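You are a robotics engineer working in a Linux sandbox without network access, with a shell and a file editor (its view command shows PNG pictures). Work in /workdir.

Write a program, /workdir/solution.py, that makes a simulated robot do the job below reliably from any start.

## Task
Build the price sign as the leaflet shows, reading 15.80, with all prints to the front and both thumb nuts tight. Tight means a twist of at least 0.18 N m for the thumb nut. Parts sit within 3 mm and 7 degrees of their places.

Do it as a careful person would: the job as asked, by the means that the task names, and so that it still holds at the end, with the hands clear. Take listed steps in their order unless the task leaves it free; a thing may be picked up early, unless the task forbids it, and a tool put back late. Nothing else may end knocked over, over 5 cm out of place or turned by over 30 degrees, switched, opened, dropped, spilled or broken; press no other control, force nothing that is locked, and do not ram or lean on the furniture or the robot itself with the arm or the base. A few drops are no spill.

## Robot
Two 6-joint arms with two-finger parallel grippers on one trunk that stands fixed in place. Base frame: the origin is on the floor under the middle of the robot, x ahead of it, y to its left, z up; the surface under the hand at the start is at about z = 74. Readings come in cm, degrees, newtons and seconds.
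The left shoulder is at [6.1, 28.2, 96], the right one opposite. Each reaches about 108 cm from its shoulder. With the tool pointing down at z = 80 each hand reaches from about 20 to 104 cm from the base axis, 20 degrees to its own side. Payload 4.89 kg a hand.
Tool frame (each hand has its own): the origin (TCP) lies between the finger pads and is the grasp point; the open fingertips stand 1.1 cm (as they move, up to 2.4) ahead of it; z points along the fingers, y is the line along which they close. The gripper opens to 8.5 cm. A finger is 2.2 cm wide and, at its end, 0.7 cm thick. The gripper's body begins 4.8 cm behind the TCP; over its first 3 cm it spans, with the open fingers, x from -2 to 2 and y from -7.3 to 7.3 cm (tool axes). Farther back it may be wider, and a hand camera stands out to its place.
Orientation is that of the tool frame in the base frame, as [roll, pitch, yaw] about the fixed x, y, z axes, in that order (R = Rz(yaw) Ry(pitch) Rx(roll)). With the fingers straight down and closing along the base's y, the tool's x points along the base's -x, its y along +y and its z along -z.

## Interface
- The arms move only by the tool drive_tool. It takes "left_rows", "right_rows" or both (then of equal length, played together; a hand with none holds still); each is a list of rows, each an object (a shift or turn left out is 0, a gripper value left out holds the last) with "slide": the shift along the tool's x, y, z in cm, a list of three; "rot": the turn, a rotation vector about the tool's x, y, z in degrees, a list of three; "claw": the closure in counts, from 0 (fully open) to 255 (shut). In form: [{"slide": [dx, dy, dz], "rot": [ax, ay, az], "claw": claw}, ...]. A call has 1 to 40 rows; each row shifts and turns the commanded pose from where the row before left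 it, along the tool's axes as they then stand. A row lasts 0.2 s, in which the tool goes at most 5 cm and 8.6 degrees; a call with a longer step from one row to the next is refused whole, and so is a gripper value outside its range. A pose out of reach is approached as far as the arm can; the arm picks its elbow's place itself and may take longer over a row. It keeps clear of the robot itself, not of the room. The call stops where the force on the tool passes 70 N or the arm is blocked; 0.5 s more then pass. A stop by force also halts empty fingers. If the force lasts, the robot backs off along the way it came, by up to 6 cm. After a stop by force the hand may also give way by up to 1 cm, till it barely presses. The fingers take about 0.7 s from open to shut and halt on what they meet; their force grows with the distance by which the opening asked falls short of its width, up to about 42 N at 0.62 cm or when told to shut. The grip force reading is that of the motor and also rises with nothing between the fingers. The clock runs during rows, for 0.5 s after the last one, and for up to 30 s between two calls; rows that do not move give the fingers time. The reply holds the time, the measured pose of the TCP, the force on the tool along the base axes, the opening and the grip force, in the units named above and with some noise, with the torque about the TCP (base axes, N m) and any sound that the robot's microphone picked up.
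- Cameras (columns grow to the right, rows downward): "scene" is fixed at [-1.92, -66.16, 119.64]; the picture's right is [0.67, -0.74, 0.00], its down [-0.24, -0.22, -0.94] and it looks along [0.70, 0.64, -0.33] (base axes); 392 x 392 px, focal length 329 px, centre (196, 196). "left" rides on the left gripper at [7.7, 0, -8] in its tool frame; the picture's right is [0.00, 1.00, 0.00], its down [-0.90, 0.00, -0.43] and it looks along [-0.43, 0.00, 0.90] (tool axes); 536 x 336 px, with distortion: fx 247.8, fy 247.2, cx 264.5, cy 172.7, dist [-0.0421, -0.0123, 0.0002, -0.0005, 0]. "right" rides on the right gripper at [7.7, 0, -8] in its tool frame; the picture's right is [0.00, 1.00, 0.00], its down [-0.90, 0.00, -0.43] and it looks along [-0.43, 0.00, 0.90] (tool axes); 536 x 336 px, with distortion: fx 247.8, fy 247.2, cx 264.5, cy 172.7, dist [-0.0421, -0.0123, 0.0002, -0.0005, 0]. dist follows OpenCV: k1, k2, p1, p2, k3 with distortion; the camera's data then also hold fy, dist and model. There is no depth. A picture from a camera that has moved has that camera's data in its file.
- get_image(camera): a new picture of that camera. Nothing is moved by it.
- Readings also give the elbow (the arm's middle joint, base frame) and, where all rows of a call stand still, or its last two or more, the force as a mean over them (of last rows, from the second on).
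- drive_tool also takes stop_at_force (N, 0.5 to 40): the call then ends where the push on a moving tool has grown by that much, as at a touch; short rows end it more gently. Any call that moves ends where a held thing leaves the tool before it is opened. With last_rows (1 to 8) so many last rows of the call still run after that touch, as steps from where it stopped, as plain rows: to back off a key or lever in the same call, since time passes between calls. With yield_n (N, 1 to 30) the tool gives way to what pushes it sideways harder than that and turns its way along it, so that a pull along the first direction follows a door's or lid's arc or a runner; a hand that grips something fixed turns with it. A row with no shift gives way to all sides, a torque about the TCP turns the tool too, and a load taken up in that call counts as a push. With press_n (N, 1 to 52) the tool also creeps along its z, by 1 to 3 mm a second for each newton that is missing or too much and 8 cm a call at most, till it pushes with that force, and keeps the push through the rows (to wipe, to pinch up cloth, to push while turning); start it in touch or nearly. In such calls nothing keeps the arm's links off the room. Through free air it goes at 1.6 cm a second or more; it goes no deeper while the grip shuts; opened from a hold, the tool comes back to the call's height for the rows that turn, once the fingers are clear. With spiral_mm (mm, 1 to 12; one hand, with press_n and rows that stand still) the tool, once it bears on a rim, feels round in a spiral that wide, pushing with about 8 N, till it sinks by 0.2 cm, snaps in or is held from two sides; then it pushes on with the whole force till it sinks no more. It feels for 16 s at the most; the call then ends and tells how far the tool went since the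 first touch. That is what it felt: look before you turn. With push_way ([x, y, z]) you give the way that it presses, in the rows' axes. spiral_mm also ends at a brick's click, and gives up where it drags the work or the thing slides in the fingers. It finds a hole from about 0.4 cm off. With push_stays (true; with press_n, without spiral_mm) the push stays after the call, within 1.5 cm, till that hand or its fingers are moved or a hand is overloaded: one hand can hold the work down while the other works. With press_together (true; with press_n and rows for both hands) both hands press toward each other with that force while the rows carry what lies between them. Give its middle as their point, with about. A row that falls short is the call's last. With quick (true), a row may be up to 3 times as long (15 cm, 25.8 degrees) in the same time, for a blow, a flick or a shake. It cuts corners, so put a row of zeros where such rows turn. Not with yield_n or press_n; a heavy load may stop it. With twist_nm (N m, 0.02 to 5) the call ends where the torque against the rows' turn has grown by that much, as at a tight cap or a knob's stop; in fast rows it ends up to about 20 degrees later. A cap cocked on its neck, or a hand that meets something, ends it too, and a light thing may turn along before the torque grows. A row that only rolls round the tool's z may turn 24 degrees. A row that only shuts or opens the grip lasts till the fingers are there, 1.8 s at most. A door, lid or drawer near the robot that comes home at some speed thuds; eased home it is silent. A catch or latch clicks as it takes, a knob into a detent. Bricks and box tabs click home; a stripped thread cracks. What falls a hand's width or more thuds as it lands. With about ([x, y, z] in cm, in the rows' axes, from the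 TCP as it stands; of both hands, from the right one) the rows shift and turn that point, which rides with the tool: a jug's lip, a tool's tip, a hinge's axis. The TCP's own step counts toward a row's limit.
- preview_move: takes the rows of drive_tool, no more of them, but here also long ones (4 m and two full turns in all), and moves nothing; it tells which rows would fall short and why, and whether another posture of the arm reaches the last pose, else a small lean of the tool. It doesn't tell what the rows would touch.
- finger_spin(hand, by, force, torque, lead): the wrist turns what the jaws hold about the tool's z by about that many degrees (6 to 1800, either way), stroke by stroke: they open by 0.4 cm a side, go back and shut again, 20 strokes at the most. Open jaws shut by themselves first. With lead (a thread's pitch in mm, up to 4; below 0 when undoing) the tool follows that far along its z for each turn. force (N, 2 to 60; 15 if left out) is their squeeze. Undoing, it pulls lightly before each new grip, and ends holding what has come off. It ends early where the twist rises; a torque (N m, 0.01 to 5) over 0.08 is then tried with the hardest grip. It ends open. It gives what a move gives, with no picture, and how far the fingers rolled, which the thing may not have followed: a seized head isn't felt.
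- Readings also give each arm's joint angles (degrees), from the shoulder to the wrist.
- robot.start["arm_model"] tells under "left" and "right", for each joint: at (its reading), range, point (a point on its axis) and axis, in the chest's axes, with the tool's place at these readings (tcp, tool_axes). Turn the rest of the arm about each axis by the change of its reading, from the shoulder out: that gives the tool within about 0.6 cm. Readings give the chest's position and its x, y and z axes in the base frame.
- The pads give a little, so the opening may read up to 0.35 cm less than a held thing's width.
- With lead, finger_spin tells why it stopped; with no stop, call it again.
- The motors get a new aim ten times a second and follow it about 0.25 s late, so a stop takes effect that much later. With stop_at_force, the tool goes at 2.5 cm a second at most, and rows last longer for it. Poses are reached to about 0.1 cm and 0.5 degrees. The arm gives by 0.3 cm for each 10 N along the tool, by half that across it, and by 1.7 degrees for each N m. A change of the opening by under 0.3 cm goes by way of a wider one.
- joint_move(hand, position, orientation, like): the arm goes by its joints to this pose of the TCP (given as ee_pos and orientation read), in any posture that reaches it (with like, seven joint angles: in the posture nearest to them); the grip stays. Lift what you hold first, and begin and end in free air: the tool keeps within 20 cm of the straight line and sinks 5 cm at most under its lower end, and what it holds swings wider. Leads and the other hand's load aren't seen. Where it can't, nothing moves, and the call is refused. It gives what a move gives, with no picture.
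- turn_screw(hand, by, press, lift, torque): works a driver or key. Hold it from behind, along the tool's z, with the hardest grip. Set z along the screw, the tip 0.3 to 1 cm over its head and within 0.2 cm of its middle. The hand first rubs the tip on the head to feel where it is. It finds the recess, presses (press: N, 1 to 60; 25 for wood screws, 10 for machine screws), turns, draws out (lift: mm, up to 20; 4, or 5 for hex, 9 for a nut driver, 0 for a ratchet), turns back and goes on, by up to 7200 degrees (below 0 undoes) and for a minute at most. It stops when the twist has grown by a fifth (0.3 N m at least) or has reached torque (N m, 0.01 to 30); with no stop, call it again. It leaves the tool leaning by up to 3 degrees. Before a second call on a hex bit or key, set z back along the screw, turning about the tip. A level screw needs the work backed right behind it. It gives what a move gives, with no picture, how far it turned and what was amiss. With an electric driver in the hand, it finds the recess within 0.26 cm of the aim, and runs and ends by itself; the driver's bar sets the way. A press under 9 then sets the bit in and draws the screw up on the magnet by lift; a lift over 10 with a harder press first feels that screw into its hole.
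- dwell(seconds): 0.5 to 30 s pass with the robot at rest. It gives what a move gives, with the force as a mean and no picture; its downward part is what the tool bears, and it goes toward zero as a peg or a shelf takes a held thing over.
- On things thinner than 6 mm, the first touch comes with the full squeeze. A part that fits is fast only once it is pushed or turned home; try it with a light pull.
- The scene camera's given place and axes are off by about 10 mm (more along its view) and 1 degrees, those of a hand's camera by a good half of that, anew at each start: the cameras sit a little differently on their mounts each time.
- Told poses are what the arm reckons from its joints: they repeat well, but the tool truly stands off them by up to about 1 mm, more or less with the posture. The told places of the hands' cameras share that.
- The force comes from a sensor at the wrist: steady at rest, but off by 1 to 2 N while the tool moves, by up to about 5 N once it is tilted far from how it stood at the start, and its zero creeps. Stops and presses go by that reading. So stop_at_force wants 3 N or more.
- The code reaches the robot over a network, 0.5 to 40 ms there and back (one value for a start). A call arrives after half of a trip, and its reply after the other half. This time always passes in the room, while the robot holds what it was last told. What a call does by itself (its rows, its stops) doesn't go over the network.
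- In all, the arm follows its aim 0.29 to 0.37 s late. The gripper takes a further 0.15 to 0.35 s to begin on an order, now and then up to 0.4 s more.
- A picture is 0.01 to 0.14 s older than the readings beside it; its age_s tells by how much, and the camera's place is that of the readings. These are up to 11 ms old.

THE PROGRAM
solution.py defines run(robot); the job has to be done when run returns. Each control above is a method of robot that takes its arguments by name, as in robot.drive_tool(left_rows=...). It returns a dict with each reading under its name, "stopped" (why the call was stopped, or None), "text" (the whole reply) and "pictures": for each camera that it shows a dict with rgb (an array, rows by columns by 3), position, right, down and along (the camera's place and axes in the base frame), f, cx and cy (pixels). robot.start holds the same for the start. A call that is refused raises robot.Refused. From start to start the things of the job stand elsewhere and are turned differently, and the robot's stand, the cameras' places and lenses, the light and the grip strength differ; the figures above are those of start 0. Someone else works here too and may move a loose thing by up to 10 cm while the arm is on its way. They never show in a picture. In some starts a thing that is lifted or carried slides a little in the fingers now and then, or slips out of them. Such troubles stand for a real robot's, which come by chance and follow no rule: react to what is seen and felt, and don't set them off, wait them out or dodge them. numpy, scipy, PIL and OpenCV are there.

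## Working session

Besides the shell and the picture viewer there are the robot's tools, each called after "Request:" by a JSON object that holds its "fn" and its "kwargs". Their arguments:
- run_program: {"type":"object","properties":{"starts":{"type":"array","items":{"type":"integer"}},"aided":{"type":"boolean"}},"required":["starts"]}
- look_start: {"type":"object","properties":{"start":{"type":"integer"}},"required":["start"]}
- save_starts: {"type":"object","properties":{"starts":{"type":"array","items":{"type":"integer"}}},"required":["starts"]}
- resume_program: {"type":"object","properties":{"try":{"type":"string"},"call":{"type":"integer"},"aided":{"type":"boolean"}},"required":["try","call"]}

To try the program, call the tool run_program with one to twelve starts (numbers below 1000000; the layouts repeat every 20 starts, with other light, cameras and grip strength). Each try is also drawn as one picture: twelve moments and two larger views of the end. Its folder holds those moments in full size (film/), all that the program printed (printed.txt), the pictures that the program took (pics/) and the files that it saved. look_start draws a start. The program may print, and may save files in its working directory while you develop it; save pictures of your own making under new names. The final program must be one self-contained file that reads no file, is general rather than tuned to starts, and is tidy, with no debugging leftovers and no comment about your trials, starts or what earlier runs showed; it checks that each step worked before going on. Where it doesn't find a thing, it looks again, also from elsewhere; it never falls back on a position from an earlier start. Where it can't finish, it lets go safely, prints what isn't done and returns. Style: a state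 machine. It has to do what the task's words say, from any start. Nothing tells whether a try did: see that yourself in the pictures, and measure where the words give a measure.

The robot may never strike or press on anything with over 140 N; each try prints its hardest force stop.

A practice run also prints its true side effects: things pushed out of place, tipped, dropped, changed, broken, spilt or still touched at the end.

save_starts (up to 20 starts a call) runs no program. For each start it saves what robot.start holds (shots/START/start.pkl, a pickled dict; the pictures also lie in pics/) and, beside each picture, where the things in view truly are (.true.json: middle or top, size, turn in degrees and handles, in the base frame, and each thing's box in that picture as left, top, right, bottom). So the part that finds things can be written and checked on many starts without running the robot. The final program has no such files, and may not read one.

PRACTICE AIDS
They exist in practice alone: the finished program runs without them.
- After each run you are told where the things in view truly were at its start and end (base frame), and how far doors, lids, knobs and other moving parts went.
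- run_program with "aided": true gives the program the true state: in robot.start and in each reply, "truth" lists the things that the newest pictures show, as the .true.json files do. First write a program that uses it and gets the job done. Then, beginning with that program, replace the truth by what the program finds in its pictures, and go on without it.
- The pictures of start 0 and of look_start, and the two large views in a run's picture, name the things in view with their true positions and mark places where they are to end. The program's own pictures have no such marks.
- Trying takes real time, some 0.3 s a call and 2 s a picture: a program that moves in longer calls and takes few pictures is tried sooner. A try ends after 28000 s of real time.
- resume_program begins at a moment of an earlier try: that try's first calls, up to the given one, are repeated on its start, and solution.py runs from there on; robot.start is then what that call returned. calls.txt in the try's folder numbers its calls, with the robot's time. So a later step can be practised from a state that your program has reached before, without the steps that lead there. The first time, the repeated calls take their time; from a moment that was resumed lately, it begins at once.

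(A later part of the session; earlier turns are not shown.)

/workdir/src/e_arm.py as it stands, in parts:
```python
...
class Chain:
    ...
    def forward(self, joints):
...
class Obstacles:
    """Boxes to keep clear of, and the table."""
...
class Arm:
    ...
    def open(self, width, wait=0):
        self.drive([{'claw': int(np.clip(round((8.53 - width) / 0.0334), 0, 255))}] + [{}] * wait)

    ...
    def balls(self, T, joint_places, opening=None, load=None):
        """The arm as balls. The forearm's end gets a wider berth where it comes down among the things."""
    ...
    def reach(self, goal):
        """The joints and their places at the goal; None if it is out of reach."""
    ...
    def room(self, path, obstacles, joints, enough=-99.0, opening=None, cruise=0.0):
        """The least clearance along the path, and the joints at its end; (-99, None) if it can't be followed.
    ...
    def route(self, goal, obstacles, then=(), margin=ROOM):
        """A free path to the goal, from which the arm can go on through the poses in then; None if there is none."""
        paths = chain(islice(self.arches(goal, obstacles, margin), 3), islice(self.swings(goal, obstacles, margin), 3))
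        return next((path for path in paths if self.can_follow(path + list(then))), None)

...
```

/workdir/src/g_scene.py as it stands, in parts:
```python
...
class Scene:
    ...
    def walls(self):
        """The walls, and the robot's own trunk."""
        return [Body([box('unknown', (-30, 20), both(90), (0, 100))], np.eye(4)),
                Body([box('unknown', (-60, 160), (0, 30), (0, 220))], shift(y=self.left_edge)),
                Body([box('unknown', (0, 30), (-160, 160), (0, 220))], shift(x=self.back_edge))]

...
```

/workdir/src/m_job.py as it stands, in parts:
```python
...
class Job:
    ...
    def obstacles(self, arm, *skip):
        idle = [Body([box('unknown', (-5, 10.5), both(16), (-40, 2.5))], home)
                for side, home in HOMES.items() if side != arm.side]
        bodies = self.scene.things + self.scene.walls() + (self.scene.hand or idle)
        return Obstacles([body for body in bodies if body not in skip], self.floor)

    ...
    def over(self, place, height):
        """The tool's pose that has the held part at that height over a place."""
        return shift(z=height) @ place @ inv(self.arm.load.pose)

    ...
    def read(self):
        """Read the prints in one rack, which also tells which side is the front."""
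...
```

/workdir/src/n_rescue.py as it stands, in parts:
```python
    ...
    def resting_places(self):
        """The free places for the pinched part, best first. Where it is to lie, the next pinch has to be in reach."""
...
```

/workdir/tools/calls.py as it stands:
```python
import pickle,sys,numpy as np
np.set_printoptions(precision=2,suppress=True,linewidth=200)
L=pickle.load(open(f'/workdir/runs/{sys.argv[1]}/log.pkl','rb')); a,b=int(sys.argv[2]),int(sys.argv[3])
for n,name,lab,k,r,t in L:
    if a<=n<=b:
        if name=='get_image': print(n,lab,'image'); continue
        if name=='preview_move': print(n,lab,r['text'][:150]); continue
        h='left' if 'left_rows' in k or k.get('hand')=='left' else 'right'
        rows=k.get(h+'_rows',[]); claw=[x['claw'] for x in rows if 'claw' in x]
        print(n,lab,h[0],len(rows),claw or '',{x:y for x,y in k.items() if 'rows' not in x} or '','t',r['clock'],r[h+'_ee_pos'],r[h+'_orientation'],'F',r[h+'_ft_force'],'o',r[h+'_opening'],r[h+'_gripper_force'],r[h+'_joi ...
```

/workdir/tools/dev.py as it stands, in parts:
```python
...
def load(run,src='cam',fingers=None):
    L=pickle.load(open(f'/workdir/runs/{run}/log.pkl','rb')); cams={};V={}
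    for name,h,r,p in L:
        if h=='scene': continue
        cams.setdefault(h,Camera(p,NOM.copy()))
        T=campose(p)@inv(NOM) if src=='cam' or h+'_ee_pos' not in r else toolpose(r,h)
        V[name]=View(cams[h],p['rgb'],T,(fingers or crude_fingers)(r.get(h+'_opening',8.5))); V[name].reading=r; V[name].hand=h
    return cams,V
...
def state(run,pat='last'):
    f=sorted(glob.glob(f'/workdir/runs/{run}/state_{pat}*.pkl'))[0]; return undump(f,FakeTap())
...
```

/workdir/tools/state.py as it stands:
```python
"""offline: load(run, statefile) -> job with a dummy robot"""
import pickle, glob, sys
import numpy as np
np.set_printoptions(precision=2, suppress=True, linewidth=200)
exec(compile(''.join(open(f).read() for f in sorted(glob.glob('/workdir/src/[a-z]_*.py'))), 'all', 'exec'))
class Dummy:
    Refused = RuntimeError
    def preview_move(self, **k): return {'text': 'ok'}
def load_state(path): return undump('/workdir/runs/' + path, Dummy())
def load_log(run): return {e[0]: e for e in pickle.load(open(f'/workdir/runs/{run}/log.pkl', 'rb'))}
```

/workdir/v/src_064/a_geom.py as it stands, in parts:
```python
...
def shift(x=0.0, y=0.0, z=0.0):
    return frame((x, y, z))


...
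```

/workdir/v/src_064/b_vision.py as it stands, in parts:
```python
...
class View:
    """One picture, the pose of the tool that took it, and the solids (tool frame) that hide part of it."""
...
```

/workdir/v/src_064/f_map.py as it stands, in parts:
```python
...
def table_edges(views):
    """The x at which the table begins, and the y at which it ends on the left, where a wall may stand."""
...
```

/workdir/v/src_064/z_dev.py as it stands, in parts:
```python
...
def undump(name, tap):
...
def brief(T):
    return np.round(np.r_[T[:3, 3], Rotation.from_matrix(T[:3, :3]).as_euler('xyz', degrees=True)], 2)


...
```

```bash
cd /workdir && grep -v -e "^    trace" runs/068_start292/notes.txt | awk '/DROP 1/{f=1} f' | cut -c1-200 | head -50; echo; grep -v -e PREVIEW -e "^    trace" runs/068_start291/notes.txt | awk '/^\[450/{f=1} f' | cut -c1-220 | head -60
```

```text
    DROP 1
[103] 126s recover 1
    leads [39.37 20.53 74.4   0.84] [39.37 20.53 74.4   0.84]
[112] 137s examine 1
    merit 3 0.92
    orient [0.59 0.98 0.   0.  ]
    TRACED 122 1 at [39.4 20.6 74.4] tilt 90 True err [ 0.02  0.03 -0.  ] tilt 90
[122] 150s take_up 1
    holder None err 0.02 -0.01 -0.03 yaw -0.1 tilt 90
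[122] 150s rescue 1
    pinch left 6.95 -0.92 lean 0.0 0.0 rest 90.0 0.06
    pinched 6.99 28.8 [ 0.2 -0.7 -0.3] [-0.01 -0.02 -0.04 -0.2  -0.1   0.04]
[130] 168s set_down 1
    set None [-0.2 -1.2  0.8] [-0.01 -0.05  0.01 -0.   -0.2   0.1 ]
[140] 193s examine 1
    merit 3 0.93
    orient [0.98 0.58 0.   0.  ]
    TRACED 150 1 at [65.   3.  74.4] tilt 90 True err [ 0.   -0.01 -0.  ] tilt 90
[150] 208s take_up 1
    holder None err -0.01 -0.01 -0.00 yaw -0.1 tilt 90
[150] 208s rescue 1
    pinch left 3.36 0.47 lean 30.0 60.0 rest 0.0 0.0
    pinched 3.4 29.0 [-1.6 -0.8  1.1] [-0.    0.   -0.03 -0.04 -0.1  -0.07]
[159] 230s set_down 1
    PREVIEW left hand would fall short: row 19, 20 (row 19: joint 3 at its end (1 is at the shoulder); short by 2.0 cm and 0.0 degrees; no clear posture reaches the last po
    PREVIEW left hand would fall short: row 21, 22 (row 21: joint 3 at its end (1 is at the shoulder); short by 2.0 cm and 0.0 degrees; no clear posture reaches the last po
    PREVIEW left hand would fall short: row 23, 24 (row 23: joint 3 at its end (1 is at the shoulder); short by 2.0 cm and 0.0 degrees; no clear posture reaches the last po
    SETBACK set_down the left arm has no free way to a free place
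[162] 230s set_down 1
    PREVIEW left hand would fall short: row 19, 20 (row 19: joint 3 at its end (1 is at the shoulder); short by 2.0 cm and 0.0 degrees; no clear posture reaches the last po
    PREVIEW left hand would fall short: row 21, 22 (row 21: joint 3 at its end (1 is at the shoulder); short by 2.0 cm and 0.0 degrees; no clear posture reaches the last po
    PREVIEW left hand would fall short: row 23, 24 (row 23: joint 3 at its end (1 is at the shoulder); short by 2.0 cm and 0.0 degrees; no clear posture reaches the last po
    SETBACK set_down the left arm has no free way to a free place
[165] 230s set_down 1
    PREVIEW left hand would fall short: row 19, 20 (row 19: joint 3 at its end (1 is at the shoulder); short by 2.0 cm and 0.0 degrees; no clear posture reaches the last po
    PREVIEW left hand would fall short: row 21, 22 (row 21: joint 3 at its end (1 is at the shoulder); short by 2.0 cm and 0.0 degrees; no clear posture reaches the last po
    PREVIEW left hand would fall short: row 23, 24 (row 23: joint 3 at its end (1 is at the shoulder); short by 2.0 cm and 0.0 degrees; no clear posture reaches the last po
    SETBACK set_down the left arm has no free way to a free place
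[168] 230s set_down 1
    PREVIEW left hand would fall short: row 19, 20 (row 19: joint 3 at its end (1 is at the shoulder); short by 2.0 cm and 0.0 degrees; no clear posture reaches the last po
    PREVIEW left hand would fall short: row 21, 22 (row 21: joint 3 at its end (1 is at the shoulder); short by 2.0 cm and 0.0 degrees; no clear posture reaches the last po
    PREVIEW left hand would fall short: row 23, 24 (row 23: joint 3 at its end (1 is at the shoulder); short by 2.0 cm and 0.0 degrees; no clear posture reaches the last po
    SETBACK set_down the left arm has no free way to a free place
[171] 230s set_down 1
    PREVIEW left hand would fall short: row 19, 20 (row 19: joint 3 at its end (1 is at the shoulder); short by 2.0 cm and 0.0 degrees; no clear posture reaches the last po
    PREVIEW left hand would fall short: row 21, 22 (row 21: joint 3 at its end (1 is at the shoulder); short by 2.0 cm and 0.0 degrees; no clear posture reaches the last po
    PREVIEW left hand would fall short: row 23, 24 (row 23: joint 3 at its end (1 is at the shoulder); short by 2.0 cm and 0.0 degrees; no clear posture reaches the last po
    SETBACK set_down the left arm has no free way to a free place
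[174] 230s set_down 1
    PREVIEW left hand would fall short: row 19, 20 (row 19: joint 3 at its end (1 is at the shoulder); short by 2.0 cm and 0.0 degrees; no clear posture reaches the last po

[450] 715s recover post
    leads [ 67.96 -52.85  75.25   0.55] [ 74.01 -61.78  74.75   0.45] [ 59.49 -63.09  74.63   0.44] [ 68.06 -53.88  74.21   0.4 ] [ 59.14 -68.27  75.06   0.39] [ 74.15 -61.37  76.27   0.37]
[459] 727s examine post
    merit 3 0.39
[469] 741s examine post
    merit 3 0.58
    TRACED 479 post at [ 74.  -61.7  75.4] tilt 90 True err [-11.14  18.94   8.61] tilt 0
[479] 757s take_up post
    holder None err -12.58 6.20 18.97 yaw 113.3 tilt 0
[479] 757s rescue post
    HEARD 482 ['the right wrist leant on something, up to 10 N']
    pinch right 2.0 0.63 lean 50.26 45.42 rest 0.0 0.0
    HEARD 483 ['the right wrist leant on something, up to 52 N']
    SETBACK rescue the right arm was stopped: stopped in row 4 (right hand): the arm was blocked (forearm on something outside); the commanded pose is now the measured one
[483] 767s withdraw post
[487] 777s choose post
[487] 777s recover post
    leads [ 65.46 -53.95  76.96   0.5 ] [ 65.39 -53.93  76.73   0.47] [ 64.96 -53.94  76.57   0.42] [103.63 -31.05  75.58   0.31] [103.13 -31.04  75.51   0.21] [ 94.61 -37.51  86.35  -0.04] [ 81.65 -33.43  79.43   0.53] 
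[524] 820s examine post
    merit 3 -0.13
[534] 841s examine post
    merit 3 0.4
[544] 857s examine post
    merit 3 0.57
    TRACED 554 post at [ 74.  -61.6  75.3] tilt 90 True err [-10.94  18.66   8.7 ] tilt 0
[554] 873s take_up post
    holder None err -12.48 6.10 18.72 yaw 109.8 tilt 0
[554] 873s rescue post
    pinch right 2.0 0.64 lean 50.15 45.11 rest 0.0 0.0
    HEARD 558 ['the right wrist leant on something, up to 64 N']
    SETBACK rescue the right arm was stopped: stopped in row 4 (right hand): the arm was blocked (forearm on something outside); the commanded pose is now the measured one
[558] 888s withdraw post
[562] 897s choose post
[562] 897s recover post
    leads [ 65.07 -53.43  76.85   0.39] [ 65.07 -53.45  76.9    0.39] [105.58 -30.87  74.77   0.37] [ 64.54 -53.47  76.93   0.36] [ 93.15 -36.32  82.06   0.35] [104.07 -31.06  74.97   0.29] [ 77.21 -33.01  81.28   0.3 ] 
[599] 940s examine post
    merit 3 0.47
[609] 962s examine post
    merit 3 0.23
[619] 979s examine post
    merit 3 0.56
    TRACED 629 post at [ 74.  -61.7  75.3] tilt 90 True err [-10.84  18.61   8.67] tilt 0
[629] 994s take_up post
    holder None err -12.30 6.24 18.68 yaw 105.7 tilt 0
[629] 994s rescue post
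    pinch right 2.0 0.6 lean 49.78 45.07 rest 0.0 0.0
    SETBACK rescue the right arm was stopped: stopped in row 4 (right hand): the force on the tool changed by as much as was asked; the commanded pose now lies on the row's line, as far along as the tool got
[633] 1004s withdraw post
[637] 1013s choose post
[637] 1013s recover post
    leads [ 65.41 -54.    76.8    0.47] [101.93 -31.84  75.     0.35] [ 96.97 -33.31  76.32   0.3 ] [ 67.64 -53.56  76.87   0.3 ] [101.72 -32.17  75.78   0.28] [ 60.75 -69.59  88.37   0.19] [90.25  8.28 85.25  0.36] [ 81
[674] 1056s examine post
    merit 3 0.7
    groove [ 0.02  1.   -0.08 -0.06]
    TRACED 684 post at [ 63.1 -43.1  84.1] tilt 0 True err [ 0.06 -0.03 -0.08] tilt 0
[684] 1080s take_up post
    holder None err -0.04 -0.05 -0.08 yaw -0.4 tilt 0
[684] 1080s approach post
    EVENT 688 approach post above: post rack  err 0.42 0.59 -0.06 yaw -7.2 tilt 0 [74.0, 77.0] open 4.4
    above ('right', 180, 0, 180) 5.62 0.67 0.55 err -0.03 -0.01 -0.06 yaw -0.4 tilt 0
```

```bash
cd /workdir && grep -v -e "^    trace" runs/068_start294/notes.txt | awk '/^\[315/{f=1} f' | cut -c1-220 | head -30; grep edge runs/068_start294/notes.txt | cut -c1-100; ls runs/068_start294/state_set_down_3* runs/068_start292/state_set_down_1[56]*; python3 tools/calls.py 068_start294 326 340 j | cut -c1-250
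```

```text
[315] 488s take_up 8
    holder None err -0.06 -0.04 -0.03 yaw -1.4 tilt 180
[315] 488s rescue 8
    pinch left 3.36 -1.23 lean 45.0 45.0 rest 90.0 0.28
    pinched 3.4 22.3 [0.6 0.8 1.1] [-0.01 -0.02  0.04  0.08 -0.1  -0.02]
[323] 507s set_down 8
    set None [-0.2  0.3  1.7] [-0.    0.3  -0.    0.   -0.17 -0.07]
    HEARD 333 ['the left forearm leant on something, up to 60 N']
    SETBACK set_down the left arm was stopped: stopped in row 6 (left hand): the arm was blocked; the commanded pose is now the measured one
[333] 530s withdraw 8
[338] 544s choose 8
[338] 544s recover 8
    leads [40.98 26.99 74.4   0.93]
[347] 551s examine 8
    merit 3 0.96
    orient [0. 0. 0. 0.]
    TRACED 357 8 at [41.  27.  74.4] tilt 90 False err [-0.08 -0.03 -0.  ] tilt 90
[357] 564s take_up 8
    holder None err -0.08 -0.01 -0.03 yaw -0.3 tilt 90
[357] 564s rescue 8
    pinch left 3.36 0.47 lean 30.0 60.0 rest 0.0 0.0
    pinched 3.4 21.7 [-0.6  0.2  1.5] [ 0.    0.02 -0.06 -0.14 -0.    0.1 ]
[365] 587s set_down 8
    set stopped in row 18 (l [ 0.   0.8 -0.5] [-0.    0.03  0.07  0.1   0.05  0.19]
[376] 612s examine 8
    merit 3 0.9
    orient [0.78 0.39 0.   0.  ]
    TRACED 386 8 at [41.  23.9 77.5] tilt 180 True err [-0.04  0.07  0.02] tilt 180
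[386] 624s take_up 8
    holder None err -0.04 -0.08 -0.03 yaw -0.4 tilt 180
    edge 23.6 59.4 base 0.50 leafl 0.38 post  0.50
runs/068_start292/state_set_down_159.pkl
runs/068_start292/state_set_down_162.pkl
runs/068_start292/state_set_down_165.pkl
runs/068_start292/state_set_down_168.pkl
runs/068_start294/state_set_down_323.pkl
runs/068_start294/state_set_down_365.pkl
runs/068_start294/state_set_down_394.pkl
326 set_down 8 l 7  {'stop_at_force': 8} t 517.6 [40.98, 27.59, 77.92] [-179.8, -44.7, -90.0] F [0.1, 0.4, 2.1] o 3.4 21.3 [-26.8, 16.5, 0.0, 147.0, 139.6, 51.0, 54.7] 
327 set_down 8 l 1   t 518.6 [40.97, 27.59, 77.99] [179.8, -45.0, -90.2] F [-0.5, 0.0, 1.3] o 3.4 22.1 [-26.8, 16.4, 0.0, 146.6, 138.5, 51.0, 54.1] 
328 set_down 8 l 1   t 519.5 [41.02, 27.68, 77.98] [179.9, -45.0, -90.1] F [-0.7, 0.4, 1.6] o 3.4 21.7 [-26.9, 16.5, 0.0, 146.6, 138.5, 51.0, 54.1] 
329 set_down 8 l 15  {'stop_at_force': 5.0} t 523.2 [40.99, 27.62, 76.5] [179.9, -45.0, -90.1] F [-0.2, 0.3, 1.7] o 3.4 21.1 [-26.9, 20.0, 0.0, 146.9, 142.3, 51.0, 54.1] 
330 set_down 8 image
331 set_down 8 l 5 [144]  t 525.5 [40.99, 27.62, 76.5] [179.9, -45.0, -89.6] F [-0.3, 0.0, 1.7] o 3.72 0.0 [-27.0, 20.0, 0.0, 147.1, 142.8, 50.8, 54.6] 
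332 set_down 8 l 1 [128]  t 526.7 [40.99, 27.62, 76.5] [179.9, -45.0, -89.6] F [-0.1, 0.0, 1.5] o 4.2 0.0 [-27.0, 20.0, 0.0, 147.1, 142.8, 50.8, 54.6] 
333 set_down 8 l 6  {'stop_at_force': 30} t 530.4 [40.54, 29.67, 79.97] [179.4, -45.1, -89.5] F [-0.2, 0.5, 1.7] o 4.2 0.1 [-30.5, 11.0, 0.0, 146.0, 129.7, 52.5, 50.4] stopped in row 6 (left hand): the arm was blocked; the commanded pose is no
334 withdraw 8 l 1 [112]  t 531.5 [40.54, 29.66, 79.98] [179.4, -45.1, -89.5] F [-0.7, 0.3, 1.8] o 4.81 0.0 [-30.4, 11.0, 0.0, 146.0, 129.8, 52.5, 50.4] 
335 withdraw 8 l 6  {'stop_at_force': 30} t 535.4 [40.47, 29.69, 87.98] [179.4, -45.1, -89.5] F [-0.4, 0.0, 1.7] o 4.81 0.1 [-30.5, -4.5, 0.0, 141.6, 109.9, 52.5, 50.4] 
336 withdraw 8 l 6  {'stop_at_force': 15} t 539.2 [40.5, 21.69, 87.98] [179.4, -45.1, -89.6] F [-0.2, 0.2, 2.1] o 4.81 0.0 [-17.5, -3.0, 0.0, 143.9, 123.8, 47.6, 66.1] 
337 withdraw 8 every row is in reach
338 withdraw 8 l 18   t 543.5 [41.99, 21.68, 104.06] [180.0, 0.0, -180.0] F [-0.2, 0.2, -0.6] o 4.81 0.1 [10.5, -12.3, 0.0, 116.0, 103.7, 90.0, 10.5] 
339 recover 8 l 1  {'stop_at_force': 30} t 544.4 [41.95, 21.66, 104.53] [180.0, 0.0, -180.0] F [-0.2, 0.4, -0.1] o 4.81 0.0 [10.6, -12.4, 0.0, 115.4, 102.9, 90.0, 10.6] 
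340 recover 8 l 1  {'stop_at_force': 30} t 545.7 [41.96, 21.66, 106.05] [180.0, 0.0, -180.0] F [-0.5, 0.1, -0.4] o 4.81 0.0 [10.5, -12.9, 0.0, 113.5, 100.6, 90.0, 10.6] 
```

```bash
cd /workdir && cat src/k_pinch.py
```

```text
# ---------------------------------------------------------------- taking up a part as it lies
# A part is righted in steps, from one rest on the table to the next. A rest is given as a turn from upright;
# from the slanting ones the part tips on by itself.

RESTS = {'tile': (('y', 90), ('x', 90)), 'post': (('x', 90), ('y', 90)), 'nut': (('x', 58), ('x', 90), ('x', 180)),
         'bar': (('x', 46), ('x', 90)), 'rail': (('x', 45), ('x', 90), ('x', 135))}
PINCH_DEPTHS = np.r_[-6, -4.5, -3, -2, -1.5, np.arange(-1, 0.8, 0.07), 0.9, 1.2, 1.6]
PINCH_GAP = 0.9
MOST_LEAN = 63


def finger_balls(opening):
    """The hand as balls, with the very corners of its fingers."""
    tip, y = finger_tip(opening), opening / 2
    corners = [(x, y + out, tip, 0) for x in (-1.1, 0, 1.1) for out in (0, 0.7)]
    corners += [(x, y + 1.35, tip - 0.85, 0) for x in (-0.7, 0.7)]
    return np.vstack([hand_balls(opening), corners, np.multiply(corners, (1, -1, 1, 1))])


def lowest_point(solids, pose):
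    """The height of the lowest point of a part."""
    heights = []
    for s in solids:
        T = pose @ s.pose
        across = np.hypot(*T[2, :2]) * s.half[0] if s.is_round else np.abs(T[2, :2]) @ s.half[:2]
        heights.append(T[2, 3] - across - abs(T[2, 2]) * s.half[2])
    return min(heights)


def pinch_boxes(part):
    """The boxes across which a part can be pinched, each with the axis along which the fingers close."""
    body = part.solids[0]
    if part.kind == 'nut':
        up = inv(part.pose)[:3, 2]
        first = np.degrees(np.arctan2(up[1], up[0])) + 90
        return [(Solid('black', body.pose @ turn('z', first + more), (1.28, 0.2, 0.46)), 0)
                for more in (range(0, 180, 30) if abs(up[2]) > 0.95 else (0,))]
    boxes = [(body, k) for k in range(3) if body.half[k] < 3.7 and (k < 2 or part.kind not in ('star', 'post'))]
    if part.kind == 'star':
        boxes += [(Solid('red', shift(z=5.2) @ turn('y', angle), (3.43, 0.19, 0.95)), 0) for angle in (-15, 15)]
        boxes += [(Solid('red', shift(z=5.2), (2.4, 0.19, 3.0)), 1)]
    return boxes


def rests(part, solid):
    """The poses on the table that are no farther from upright than the part is now."""
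    turns = [frame(rot=part.pose[:3, :3])]
    if part.kind in RESTS:
        turns = [turn(axis, sign * angle) @ frame(rot=solid.pose[:3, :3].T) for axis, angle in RESTS[part.kind]
                 for sign in (-1, 1) if angle < max(90, tilt_of(part.pose)) + 20] + [np.eye(4)]
    return [shift(z=TABLE_HEIGHT - lowest_point(part.solids, T)) @ T for T in turns]


class Pinch:
    """A way to take a part as it lies: the tool's pose in the part's frame, the width between the fingers, and
    the rest to which it can be brought. It is let go short of that by drop, where the hand can't go lower."""

    def __init__(self, hold, width, rest, drop, merit):
        self.hold, self.width, self.rest, self.drop, self.merit = hold, width, rest, drop, merit
        self.opening = min(width + PINCH_GAP, 8.5)


def approaches(part, solid, k):
    """Poses of the tool that close along the box's axis k, with the fingertips at a spot of its side."""
    T = part.pose @ solid.pose
    across = T[:3, k]
    if abs(across[2]) > 0.75:
        return
    down = (across * across[2] - (0, 0, 1)) / np.hypot(*across[:2])
    level = frame(rot=np.column_stack([np.cross(across, down), across, down]))
    long, short = sorted({0, 1, 2} - {k}, key=lambda n: -solid.half[n])
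    span = max(0.0, solid.half[long] - 1.1)
    ledge = max(0.0, solid.half[short] - 2.0) * np.sign(T[2, short]) * T[:3, short]
    spots = [offset * T[:3, long] for offset in np.linspace(-span, span, 1 + 2 * min(4, int(span + 0.5)))]
    if part.kind == 'nut':
        spots = [offset * level[:3, 0] for offset in (-0.9, -0.45, 0, 0.45, 0.9)]
    for spot, flip, pitch in product(spots, (0, 180), range(-60, 61, 15)):
        yield frame(T[:3, 3] + ledge + spot) @ level @ turn('z', flip) @ turn('y', pitch) @ \
            shift(z=-finger_tip(2 * solid.half[k]))


def pinches(part, others):
    """The ways in which the fingers can get round the part between the other things, best first."""
    near = [b for b in pieces(others) if Obstacles([b], 0).clearance(body_balls(part)) < 22]
    things, table = Obstacles(near, TABLE_HEIGHT), Obstacles([], TABLE_HEIGHT)
    centre, found = np.mean(bounds(part.solids), 0), []
    for solid, k in pinch_boxes(part):
        with_part = Obstacles(near + pieces([Body([solid], part.pose) if part.kind == 'nut' else part]), TABLE_HEIGHT)
        width, goals = 2 * solid.half[k], rests(part, solid)
        ticks = [np.arange(0.05 - h, h, 0.1) if n != k else [0] for n, h in enumerate(solid.half)]
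        side = apply(solid.pose, np.stack(np.meshgrid(*ticks), -1).reshape(-1, 3))
        shut, wide = finger_balls(width), finger_balls(min(width + PINCH_GAP, 8.5))
        for tool in approaches(part, solid, k):
            tools = tool @ step_frames(np.outer(PINCH_DEPTHS, np.eye(6)[2]))
            rooms = np.minimum.accumulate(with_part.clearances(tools, wide))
            free = np.cumprod((rooms > 0.08) & (things.clearances(tools, shut) > 0.04)).sum()
            holds = inv(part.pose) @ tools[:free]
            for rest in goals if free and lean_of(tool) < MOST_LEAN else ():
                drops = np.maximum(0.12 - table.clearances(rest @ holds, np.vstack([shut, wide])), 0)
                may_fall = part.kind not in RESTS or 100 < tilt_of(rest) < 170
                usable = np.flatnonzero(drops <= (2.5 if may_fall else 0.3 * (tilt_of(rest) > 80)))
                if lean_of(rest @ holds[0]) > MOST_LEAN or not len(usable):
                    continue
                n = usable[-1]
                x, _, z = apply(inv(holds[n]), side).T
                touching = side[(np.abs(x) < 1.1) & (np.abs(z - finger_tip(width) + 1.85) < 1.85)]
                if len(touching) > 15:
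                    firmness = min(len(touching), 80) / 80 - 0.04 * np.linalg.norm(touching.mean(0) - centre)
                    strain = 0.004 * (lean_of(tool) + lean_of(rest @ holds[n])) + 0.2 * drops[n] + 0.03 * width
                    merit = firmness + min(rooms[n], 0.3) - strain - tilt_of(rest) / 45
                    found.append(Pinch(holds[n], width, rest, drops[n], merit))
    return sorted(found, key=lambda pinch: -pinch.merit)


def sequels(part, rest):
    """The best pinches that the part would offer at that rest, with nothing round it."""
    lying = copy(part)
    lying.pose = rest
    found = pinches(lying, [])
    return [pinch for pinch in found[:12] if pinch.merit > found[0].merit - 0.3]


def leaves_room(part, pinch):
    """Whether a second hand could take the part by its top while it is pinched."""
    hand = Obstacles(pieces([Body(hand_solids(pinch.opening), pinch.hold)]), -99)
    tools = np.array([planar(0, 0, part.height, yaw) @ DOWN for yaw in (0, 180)])
    return hand.clearances(tools, hand_balls(2.0)).max() > 0.5


def drags(part, others):
    """The poses in which shut fingers can press on the part, each with a shift that gives it more room; best first."""
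    points, areas, _ = skin(part.solids, 260)
    level = areas @ part.pose[2, :3] > 0.6 * np.linalg.norm(areas, axis=1)
    points, balls, found = apply(part.pose, points), finger_balls(0.0), []
    spots = sorted(points[level], key=lambda spot: np.linalg.norm(spot - part.middle))
    for angle, length in product(np.radians(range(0, 360, 30)), (6, 12)):
        ways = step_frames(np.outer(np.linspace(0, length, 9), [np.cos(angle), np.sin(angle), 0, 0, 0, 0]))
        rooms = others.distances(points + (0, 0, 0.3) + ways[1:, None, :3, 3])
        outward = np.linalg.norm(apply(ways[-1], part.middle)[:2] - (55, 0))
        gain = np.minimum(rooms[-1], 3).mean() + 5 * min(rooms.min(), 0) - 0.01 * (outward + length)
        for spot, yaw in product(spots[::max(1, len(spots) // 8)], range(0, 360, 45)):
            tool = planar(*spot, yaw) @ DOWN @ shift(z=-finger_tip(0.0))
            room = others.clearances(ways @ tool, balls).min()
            if room > 0.05:
                merit = gain + min(room, 0.3) - 0.1 * np.linalg.norm(spot - part.middle) - 0.001 * abs(wrap(yaw))
                found.append((merit, tool, ways[-1]))
    return [option[1:] for option in sorted(found, key=lambda option: -option[0])]
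```

```bash
cd /workdir && cat > /tmp/t4.py <<'E'
exec(open('/workdir/tools/state.py').read())
NOTES = open('/dev/null', 'w')
job = load_state('068_start294/state_set_down_323.pkl')
log = load_log('068_start294')
arm = job.arm; ob = job.obstacles(arm)
for n in (329, 333):
    arm.read(log[n][4]); arm.aim = arm.pose
    T, pts, _ = arm.chain.forward(arm.joints)
    b = arm.balls(arm.pose, pts, 4.2)
    print(n, arm.room([arm.pose], Obstacles(job.scene.walls(), 60), arm.joints, opening=4.2), job.scene.left_edge, pts.round(1), log[n][4]['left_elbow'])
job = load_state('068_start292/state_set_down_159.pkl')
arm, pinch, part = job.arm, job.pinch, job.part
ob = job.obstacles(arm)
print(arm.pose, arm.joints)
for place in job.resting_places():
    goal = job.over(place, pinch.drop)
    there, clear = arm.reach(goal), goal @ shift(z=-6)
    out = [brief(place)[[0,1,5]], goal[:3,2].round(1), there is not None]
    if there is not None:
        out += [round(arm.room([shift(z=2.5) @ goal], ob, there[0])[0],2), round(arm.room([goal], ob, there[0], opening=pinch.opening)[0],2), round(arm.room([clear], ob, there[0], opening=pinch.opening)[0],2)]
        if min(out[-3:-1]) > .3: out.append(arm.route(shift(z=4.5) @ goal, ob) is not None)
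    print(*out)
E
python3 /tmp/t4.py
```

```text
329 (np.float64(1.3160552009101991), array([-26.9,  20. , 146.9, 142.3,  51. ,  54.1])) 59.39999999999988 [[  6.   42.   96. ]
 [ 12.2  29.7  96. ]
 [ 19.3  47.9 135.9]
 [ 27.2  52.   97.7]
 [ 32.9  40.6  97.7]
 [ 41.   37.7  86.5]] [19.3, 47.89, 135.9]
333 (np.float64(1.110872747291893), array([-30.5,  11. , 146. , 129.7,  52.5,  50.4])) 59.39999999999988 [[  6.   42.   96. ]
 [ 13.   30.1  96. ]
 [ 13.3  45.5 137.7]
 [ 26.5  53.3 101.6]
 [ 33.   42.3 101.6]
 [ 40.6  39.8  90. ]] [13.3, 45.51, 137.69]
[[-0.75 -0.5   0.43 64.94]
 [-0.44  0.86  0.25  2.97]
 [-0.5   0.   -0.87 81.52]
 [ 0.    0.    0.    1.  ]] [ 31.3  41.2  94.9 151.6 116.1  57.8]
[ 76.99 -36.    90.  ] [-0.9  0.  -0.5] False
[ 76.99 -36.    60.  ] [-0.8  0.4 -0.5] False
[ 76.99 -36.   120.  ] [-0.8 -0.4 -0.5] False
[  77.01  -36.   -120.  ] [ 0.7 -0.4 -0.5] False
[ 77.01 -36.   -90.  ] [ 0.9 -0.  -0.5] False
[ 77.   -33.01 150.  ] [-0.4 -0.8 -0.5] False
[  77.    -36.01 -150.  ] [ 0.4 -0.8 -0.5] True -3.04 -4.43 -1.81
[ 77.   -35.99  30.  ] [-0.4  0.8 -0.5] False
[ 77.   -33.01 180.  ] [-0.  -0.9 -0.5] True 0.33 -2.16 -1.72
[ 77.01 -36.   -60.  ] [ 0.8  0.4 -0.5] False
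[ 77.   -32.99   0.  ] [-0.   0.9 -0.5] False
[ 77.   -32.99 -30.  ] [ 0.4  0.7 -0.5] False
[ 76.99 -30.    90.  ] [-0.9  0.  -0.5] False
[ 73.99 -36.   120.  ] [-0.8 -0.4 -0.5] False
[ 65.    -0.01 150.  ] [-0.4 -0.8 -0.5] True 1.5 -0.41 -0.44
[ 74.   -27.01 180.  ] [-0.  -0.9 -0.5] True -1.77 -2.3 -2.9
[64.99  3.   60.  ] [-0.8  0.4 -0.5] False
[65.    0.01 30.  ] [-0.4  0.8 -0.5] False
[  74.    -36.01 -150.  ] [ 0.4 -0.8 -0.5] True -2.09 -2.73 0.37
[ 77.01 -30.   -90.  ] [ 0.9 -0.  -0.5] True -5.91 -7.29 -1.83
[  77.01  -30.   -120.  ] [ 0.7 -0.4 -0.5] False
[ 74.   -26.99   0.  ] [-0.   0.9 -0.5] False
[ 65.     0.01 -30.  ] [ 0.4  0.7 -0.5] True -1.22 -2.26 0.02
[ 74.01 -36.   -60.  ] [ 0.8  0.4 -0.5] False
[ 70.99 -27.    90.  ] [-0.9  0.  -0.5] False
[ 73.99  33.   120.  ] [-0.8 -0.4 -0.5] False
[ 74.    32.99 150.  ] [-0.4 -0.8 -0.5] True -10.5 -10.51 -14.64
[58.99  3.   60.  ] [-0.8  0.4 -0.5] False
[67.99 -3.   90.  ] [-0.9  0.  -0.5] False
[ 77.   -27.01 180.  ] [-0.  -0.9 -0.5] True -2.6 -3.26 -4.55
[  74.     35.99 -150.  ] [ 0.4 -0.8 -0.5] True -13.64 -13.97 -14.64
[74.   36.01 30.  ] [-0.4  0.8 -0.5] True -0.24 -0.86 -1.11
[ 59.01  -0.   -90.  ] [ 0.9 -0.  -0.5] True -2.21 -4.14 0.28
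[ 74.    33.01 -30.  ] [ 0.4  0.7 -0.5] True -0.35 -1.92 -0.5
[ 77.   -26.99   0.  ] [-0.   0.9 -0.5] False
[  59.01    3.   -120.  ] [ 0.7 -0.4 -0.5] False
[ 74.01  33.   -60.  ] [ 0.8  0.4 -0.5] True -5.27 -6.09 -4.52
[ 67.99   3.   120.  ] [-0.8 -0.4 -0.5] True -1.0 -2.14 -99.0
[58.99 -3.   60.  ] [-0.8  0.4 -0.5] False
[ 68.01  -3.   -90.  ] [ 0.9 -0.  -0.5] True -3.35 -5.83 -2.72
[ 40.99 -24.    90.  ] [-0.9  0.  -0.5] True 1.5 1.05 -99.0 False
[ 62.     5.99 150.  ] [-0.4 -0.8 -0.5] True -0.8 -1.46 -0.15
[  59.01   -3.   -120.  ] [ 0.7 -0.4 -0.5] False
[ 71.   -24.01 180.  ] [-0.  -0.9 -0.5] True -1.4 -2.58 -1.8
[ 64.99  -6.   120.  ] [-0.8 -0.4 -0.5] True 1.5 0.56 -99.0 True
[  71.    -36.01 -150.  ] [ 0.4 -0.8 -0.5] True -2.22 -2.88 -1.19
[ 71.   -35.99  30.  ] [-0.4  0.8 -0.5] False
[67.99 -9.   60.  ] [-0.8  0.4 -0.5] False
[ 68.01   3.   -60.  ] [ 0.8  0.4 -0.5] True -0.56 -3.04 0.77
[ 71.   -33.01 150.  ] [-0.4 -0.8 -0.5] False
[ 41.01 -24.   -90.  ] [ 0.9 -0.  -0.5] True -10.07 -10.07 -14.81
[ 71.   -23.99   0.  ] [-0.   0.9 -0.5] False
[ 77.    29.99 180.  ] [-0.  -0.9 -0.5] True -9.39 -9.69 -13.91
[ 62.     6.01 -30.  ] [ 0.4  0.7 -0.5] True 1.5 0.12 0.58
[  74.     29.99 -150.  ] [ 0.4 -0.8 -0.5] True -9.47 -9.47 -11.72
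[  68.01   -9.   -120.  ] [ 0.7 -0.4 -0.5] False
[ 77.   -23.99  30.  ] [-0.4  0.8 -0.5] False
[74.   30.01  0.  ] [-0.   0.9 -0.5] True -2.06 -2.52 -0.93
[ 71.   -32.99 -30.  ] [ 0.4  0.7 -0.5] False
[ 65.01  -6.   -60.  ] [ 0.8  0.4 -0.5] True -0.26 -1.56 -1.0
```

```bash
cd /workdir && grep -l "leant" runs/*/notes.txt runs/*/printed.txt 2>/dev/null | cut -d/ -f2 | sort -u | while read r; do echo "$r: $(cat runs/$r/notes.txt runs/$r/printed.txt 2>/dev/null | grep leant | cut -c1-110 | sort -u | head -3 | tr '\n' '|')"; done; grep -l leant runs/05[78]*/* 2>/dev/null | head; head -c 600 runs/057_start260/calls.txt
```

```text
051_start238:     HEARD 219 ['the left forearm leant on something, up to 80 N', 'hardest press of base, trunk or arm so far:|HEARD 219 set_down . ['the left forearm leant on something, up to 80 N', 'hardest press of base, trunk or arm |
059_start252:     HEARD 236 ['the left forearm leant on something, up to 47 N']|    HEARD 238 ['the left forearm leant on something, up to 47 N']|    HEARD 239 ['the left forearm leant on something, up to 45 N']|
068_start291:     HEARD 482 ['the right wrist leant on something, up to 10 N']|    HEARD 483 ['the right wrist leant on something, up to 52 N']|    HEARD 558 ['the right wrist leant on something, up to 64 N']|
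068_start294:     HEARD 333 ['the left forearm leant on something, up to 60 N']|HEARD 333 set_down 8 ['the left forearm leant on something, up to 60 N']|
1 0.0 s get_image
2 0.1 s get_image
3 0.1 s preview_move
4 3.2 s drive_tool
5 3.2 s preview_move
6 5.5 s drive_tool
7 5.5 s get_image
8 5.6 s preview_move
9 8.3 s drive_tool
10 8.3 s get_image
11 8.3 s preview_move
12 11.0 s drive_tool
13 11.1 s get_image
14 11.1 s preview_move
15 14.4 s drive_tool
16 14.4 s preview_move
17 16.5 s drive_tool
18 16.6 s get_image
19 16.6 s preview_move
20 19.3 s drive_tool
21 19.3 s get_image
22 19.4 s preview_move
23 21.9 s drive_tool
24 21.9 s get_image
25 24.9 s preview_move
26 28.2 s drive_tool
27 28.2 s get_image
28 28.3 s preview_move
29 32.0 s drive_tool
```

```bash
cd /workdir && cat > /tmp/t5.py <<'E'
exec(open('/workdir/tools/state.py').read())
import os, re
NOTES = open('/dev/null', 'w')
rows = []
for run in sorted(glob.glob('/workdir/runs/0[3-6]*')):
    if not os.path.exists(run + '/log.pkl'): continue
    st = glob.glob(run + '/state_last_*.pkl')
    if not st: continue
    try: job = undump(st[0], Dummy())
    except Exception as e: continue
    arm = job.arms['left']; edge = job.scene.left_edge
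    best = None
    for e in pickle.load(open(run + '/log.pkl', 'rb')):
        if e[1] != 'drive_tool' or 'left_rows' not in e[3]: continue
        j = np.array(e[4]['left_joint angles'])[arm.chain.used]
        pts = arm.chain.forward(j)[1]
        r = (edge - pts[3, 1], edge - pts[2, 1], j[0], pts[3, 2], os.path.basename(run), e[0], e[2], 'LEANT' if 'left forearm leant' in e[4]['text'] else '', round(edge, 1))
        if r[7]: rows.append(r)
        elif best is None or r[0] < best[0]: best = r
    if best: rows.append(best)
for r in sorted(rows)[:32]: print(np.round(r[:4], 1), *r[4:])
print([ (np.round(r[:4],1), r[4]) for r in rows if r[7]])
E
python3 /tmp/t5.py
```

```text
[  4.   16.4 -23.6 107. ] 068_start227 446 set_down unit  67.4
[  4.7  22.1 -43.9 108.3] 051_start244 324 set_down .  62.2
[  4.8  11.3 -27.2 100.6] 068_start293 368 set_down unit  57.4
[  4.9  12.  -48.2  99. ] 038_start224 202 set_down 5  61.8
[  5.3  14.1 -17.  105.4] 032_start158 491 set_down rail  62.6
[  5.7  12.8 -48.6  99. ] 032_start164 329 set_down 0  62.6
[  5.8  13.6 -19.9 106.6] 051_start242 119 set_down 1  56.2
[  6.1  13.9 -30.5 101.6] 068_start294 333 set_down 8 LEANT 59.4
[  6.1  18.5 -26.8 110. ] 051_start238 284 set_down .  62.6
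[  6.1  13.9 -30.4 101.6] 068_start294 334 withdraw 8  59.4
[  6.4  14.2 -11.5 137.5] 059_start251 383 recover 8  57.4
[  6.5  11.9 -10.7 107.3] 068_start291 254 grasp 8  57.0
[  6.6  11.5 -10.1 105. ] 032_start154 182 grasp 8  56.6
[  6.6  11.4 -10.  105.5] 064_start282 199 grasp 8  56.2
[  6.6  12.6 -11.8 106.1] 032_start165 162 grasp 8  58.6
[  6.6  12.7 -11.8 106. ] 059_start245 159 grasp 8  58.6
[  6.7  17.8 -20.5 113.6] 032_start156 149 find 8  63.8
[  6.7  11.5 -10.  105. ] 061_start254 397 grasp 8  56.6
[  6.7  12.4  -9.7 114.1] 064_start281 230 find 8  57.0
[  6.7  18.6 -17.7 136.4] 038_start213 1685 recover nut  57.8
[  6.8  19.4 -18.9 127.6] 059_start247 213 recover 8  67.8
[  6.8  17.  -15.7 127. ] 059_start250 560 search 0  57.4
[  6.8  12.5  -9.6 114.5] 051_start241 414 find 8  57.0
[  6.9  13.5 -11.4 114.7] 038_start214 199 find 8  58.2
[  6.9  12.6 -10.5 114. ] 032_start162 176 approach 0  55.8
[  6.9  12.2  -9.2 113.3] 068_start228 305 find 8  56.6
[  6.9  11.5  -8.5 106.1] 061_start280 232 grasp 8  56.6
[  7.   15.  -18.3 103.9] 052_start238 254 set_down .  62.6
[  7.   20.1 -22.9 115. ] 061_start255 152 find 8  67.8
[  7.1  12.5 -10.  109.1] 032_start153 156 grasp 8  57.4
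[  7.1  14.4 -12.4 115.4] 064_start288 694 examine nut  59.4
[  7.1  12.3  -9.9 108.8] 048_start234 154 approach 8  57.0
[(array([31.5, 30.9, 20.4, 89.2]), '051_start238'), (array([60.8, 40.2, 34.8, 87.9]), '059_start252'), (array([60.8, 40.2, 34.8, 87.9]), '059_start252'), (array([60.8, 40.2, 34.8, 87.8]), '059_start252'), (array([56.9, 38.3, 33.5, 91.2]), '059_start252'), (array([  6.1,  13.9, -30.5, 101.6]), '068_start294')]
```

```bash
cd /workdir && for f in runs/0[3-6]*/notes.txt; do s=${f#*start}; s=${s%%/*}; e=$(grep -m1 "^    edge" $f | awk '{print $3}'); [ -n "$e" ] && echo "$((s%20)) $e"; done | sort -n | awk '{a[$1]=a[$1]" "$2} END {for (k=0;k<20;k++) print k":"a[k]}'; grep -n "def table_edges" -A32 src/f_map.py
```

```text
0: 56.6 57.4 57.4
1: 57.0 57.0 57.0 57.8
2: 55.8 56.2 56.2
3: 57.0 57.4 58.6
4: 61.8 61.8 62.2 62.2 62.2 62.6 63.0 63.0 63.4 64.2
5: 56.6 57.0 58.6 58.6
6: 60.6 60.6 60.6 60.6 62.2 63.0
7: 66.6 67.4 67.8 69.0
8: 56.6 57.0 57.8 59.4
9: 55.8 57.0 58.2 58.6
10: 57.0 57.4 57.4
11: 56.2 57.0 57.4
12: 57.0 57.0 57.4 58.6 58.6 59.4
13: 56.6 57.4 57.4 57.8 58.2
14: 56.6 56.6 57.0 58.2 59.4
15: 66.2 66.2 67.8 68.2 68.6
16: 61.8 62.2 62.6 63.8
17: 55.8 56.2 57.4 57.4 57.8 58.2 58.6
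18: 62.6 62.6 63.4 63.4
19: 57.0 57.4 57.4 58.2
115:def table_edges(views):
116-    """The x at which the table begins, and the y at which it ends on the left, where a wall may stand."""
117-    def edge(area, axis, ticks, sign):
118-        profile = np.ma.median(area.layer('cool', 0.0), axis=axis)
119-        steps = sign * np.convolve(np.ma.diff(profile).filled(0), np.ones(5), 'same')
120-        return float(ticks[steps.argmax()] if steps.max() > 0.25 else ticks[-1 if sign > 0 else 0])
121-
122-    front, left = Map(views, (14, 48), (-40, 45)), Map(views, (36, 95), (25, 90))
123-    return edge(front, 0, front.xs, -1), edge(left, 1, left.ys, 1)
```

```bash
cd /workdir && cat > /tmp/t6.py <<'E'
exec(open('/workdir/tools/state.py').read())
import os, re
from PIL import Image
NOTES = open('/dev/null', 'w')
out = {}
for run in sorted(glob.glob('/workdir/runs/0[3-6]*')):
    st = glob.glob(run + '/state_inventory_*.pkl')
    if not st or not os.path.exists(run + '/log.pkl'): continue
    try: job = undump(sorted(st, key=lambda f: int(f.split('_')[-1][:-4]))[0], Dummy())
    except Exception as e: continue
    log = pickle.load(open(run + '/log.pkl', 'rb'))
    pics = sorted((f for f in glob.glob(run + '/pics/*.png') if not os.path.basename(f).startswith('000')), key=lambda f: int(os.path.basename(f).split('_')[0]))
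    images = [e for e in log if e[1] == 'get_image']
    if len(pics) != len(images) or job.rounds != 1: continue
    files = [f for e, f in zip(images, pics) if e[2].startswith('survey')]
    if len(files) != 6: continue
    views = [View(v.camera, np.array(Image.open(f).convert('RGB')), v.tool, v.masks) for v, f in zip(job.overview, files)]
    s = int(run.split('start')[1])
    out.setdefault(s % 20, []).append((round(job.scene.left_edge, 1), round(table_edges(views)[1], 1)))
for k in sorted(out): print(k, sorted(out[k]))
E
timeout 560 python3 /tmp/t6.py
```

```text
0 [(56.6, 57.8), (57.4, 57.8), (57.4, 57.8)]
1 [(57.0, 57.4), (57.0, 57.8)]
2 [(55.8, 57.4), (56.2, 57.4), (56.2, 57.4)]
3 [(57.0, 57.8), (57.4, 57.8), (58.6, 58.2)]
4 [(61.8, 62.6), (62.2, 62.6), (62.2, 62.6), (62.2, 63.0), (62.6, 63.0), (63.0, 62.6), (63.0, 63.0), (63.4, 63.0), (64.2, 62.6)]
5 [(56.6, 57.8), (57.0, 57.8), (58.6, 57.8), (58.6, 57.8)]
6 [(60.6, 62.6), (60.6, 62.6), (62.2, 62.2), (63.0, 62.6)]
7 [(67.4, 67.4), (67.8, 67.8), (69.0, 67.4)]
8 [(56.6, 57.4), (57.0, 58.2), (57.8, 57.8), (59.4, 57.8)]
9 [(55.8, 57.8), (57.0, 57.4), (58.2, 58.2), (58.6, 57.8)]
10 [(57.0, 57.4), (57.4, 57.4), (57.4, 57.8)]
11 [(56.2, 57.8), (57.0, 58.2), (57.4, 57.8)]
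12 [(57.0, 57.4), (58.6, 57.4)]
13 [(57.4, 57.8), (57.4, 57.8), (58.2, 57.4)]
14 [(56.6, 57.4), (56.6, 57.8), (57.0, 57.4), (58.2, 57.8), (59.4, 57.4)]
15 [(66.2, 67.4), (66.2, 67.4), (67.8, 67.4), (68.2, 67.4), (68.6, 67.4)]
16 [(61.8, 62.6), (62.2, 62.6), (62.6, 63.0), (63.8, 62.6)]
17 [(55.8, 57.8), (57.4, 57.4), (57.4, 57.8), (57.8, 57.8), (58.2, 57.8), (58.6, 57.8)]
18 [(62.6, 62.2), (62.6, 62.6), (63.4, 62.2), (63.4, 62.6)]
19 [(57.0, 57.8), (57.4, 57.4), (57.4, 57.8), (58.2, 57.8)]
```

```bash
cd /workdir && python3 - <<'E'
import glob, re
import numpy as np
true, false = [], []
for f in sorted(glob.glob('runs/0[4-6]*/notes.txt')):
    m = None
    for l in open(f):
        a = re.match(r'\s+merit \d ([-\d.]+)', l)
        if a: m = float(a.group(1))
        a = re.match(r'\s+TRACED \d+ (\S+) at \[(.*?)\] tilt (\d+) (\w+)(?: err \[(.*?)\])?', l)
        if a and m is not None and a.group(5):
            e = np.linalg.norm([float(x) for x in a.group(5).split()])
            (true if e < 1 else false).append((m, a.group(1), a.group(2), f[5:17], round(e, 1)))
            m = None
print(len(true), 'true; lowest:'); [print(' ', t) for t in sorted(true)[:22]]
print('false:'); [print(' ', t) for t in sorted(false)]
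print('true beyond -48:'); [print(' ', t) for t in true if float(t[2].split()[1]) < -46]
E
```

```text
379 true; lowest:
  (0.55, 'star', '73.3  5.3 79.7', '062_start280', np.float64(0.0))
  (0.55, 'star', '73.3  5.3 79.7', '063_start280', np.float64(0.0))
  (0.55, 'star', '73.3  5.3 79.7', '063_start280', np.float64(0.0))
  (0.55, 'star', '73.3  5.3 79.7', '063_start280', np.float64(0.0))
  (0.55, 'star', '73.3  5.3 79.8', '062_start280', np.float64(0.1))
  (0.55, 'unit', '63.2 11.5 77.8', '064_start287', np.float64(0.2))
  (0.56, '.', '54.3  6.5 78.3', '051_start238', np.float64(0.4))
  (0.56, 'star', '73.3  5.3 79.6', '062_start280', np.float64(0.1))
  (0.56, 'star', '73.3  5.3 79.7', '061_start280', np.float64(0.0))
  (0.56, 'star', '73.3  5.3 79.7', '062_start280', np.float64(0.0))
  (0.56, 'star', '73.3  5.3 79.7', '063_start280', np.float64(0.0))
  (0.56, 'star', '73.3  5.3 79.8', '062_start280', np.float64(0.1))
  (0.57, '0', '58.5 -4.3 79.8', '064_start282', np.float64(0.4))
  (0.57, 'star', '73.3  5.3 79.7', '063_start280', np.float64(0.0))
  (0.57, 'star', '73.3  5.3 79.7', '063_start280', np.float64(0.0))
  (0.57, 'star', '73.3  5.3 79.8', '062_start280', np.float64(0.0))
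  (0.57, 'star', '73.3  5.3 79.8', '062_start280', np.float64(0.1))
  (0.58, '0', '58.4 -4.3 79.5', '064_start282', np.float64(0.2))
  (0.58, 'star', '73.3  5.3 79.6', '063_start280', np.float64(0.1))
  (0.58, 'star', '73.3  5.3 79.7', '062_start280', np.float64(0.0))
  (0.58, 'star', '73.3  5.3 79.7', '063_start280', np.float64(0.0))
  (0.59, '0', '58.4 -4.2 79.6', '064_start282', np.float64(0.3))
false:
  (0.41, 'post', ' 46.  -55.   79.5', '061_start259', np.float64(1.7))
  (0.42, 'board', ' 61.8 -64.5  75.8', '051_start242', np.float64(61.6))
  (0.44, 'post', ' 57.  -60.3  75.7', '061_start259', np.float64(12.7))
  (0.45, 'post', ' 57.1 -60.1  76.1', '061_start259', np.float64(12.7))
  (0.46, 'post', ' 55.7 -70.8  75.3', '061_start259', np.float64(19.3))
  (0.49, '8', '41.9 41.7 78.2', '068_start295', np.float64(30.1))
  (0.5, 'board', ' 61.7 -64.4  75.2', '051_start242', np.float64(61.6))
  (0.5, 'post', ' 49.1 -65.3  75.9', '061_start259', np.float64(11.6))
  (0.5, 'star', ' 70.7 -12.4  77.9', '061_start280', np.float64(18.0))
  (0.53, 'board', ' 68.7 -41.2  78.4', '064_start281', np.float64(6.7))
  (0.55, 'board', ' 61.4 -64.5  75.9', '051_start242', np.float64(61.6))
  (0.56, 'post', ' 74.  -61.7  75.3', '068_start291', np.float64(23.2))
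  (0.57, 'post', ' 74.  -61.6  75.3', '068_start291', np.float64(23.3))
  (0.58, 'post', ' 44.8 -54.1  77.5', '061_start259', np.float64(1.1))
  (0.58, 'post', ' 74.  -61.7  75.4', '068_start291', np.float64(23.6))
  (0.59, 'post', ' 49.1 -65.1  74.8', '061_start259', np.float64(11.6))
  (0.69, '0', '59.8 -1.  79.1', '064_start282', np.float64(3.4))
  (0.7, 'rail', '79.1 -4.  74.3', '059_start249', np.float64(2.6))
true beyond -48:
```

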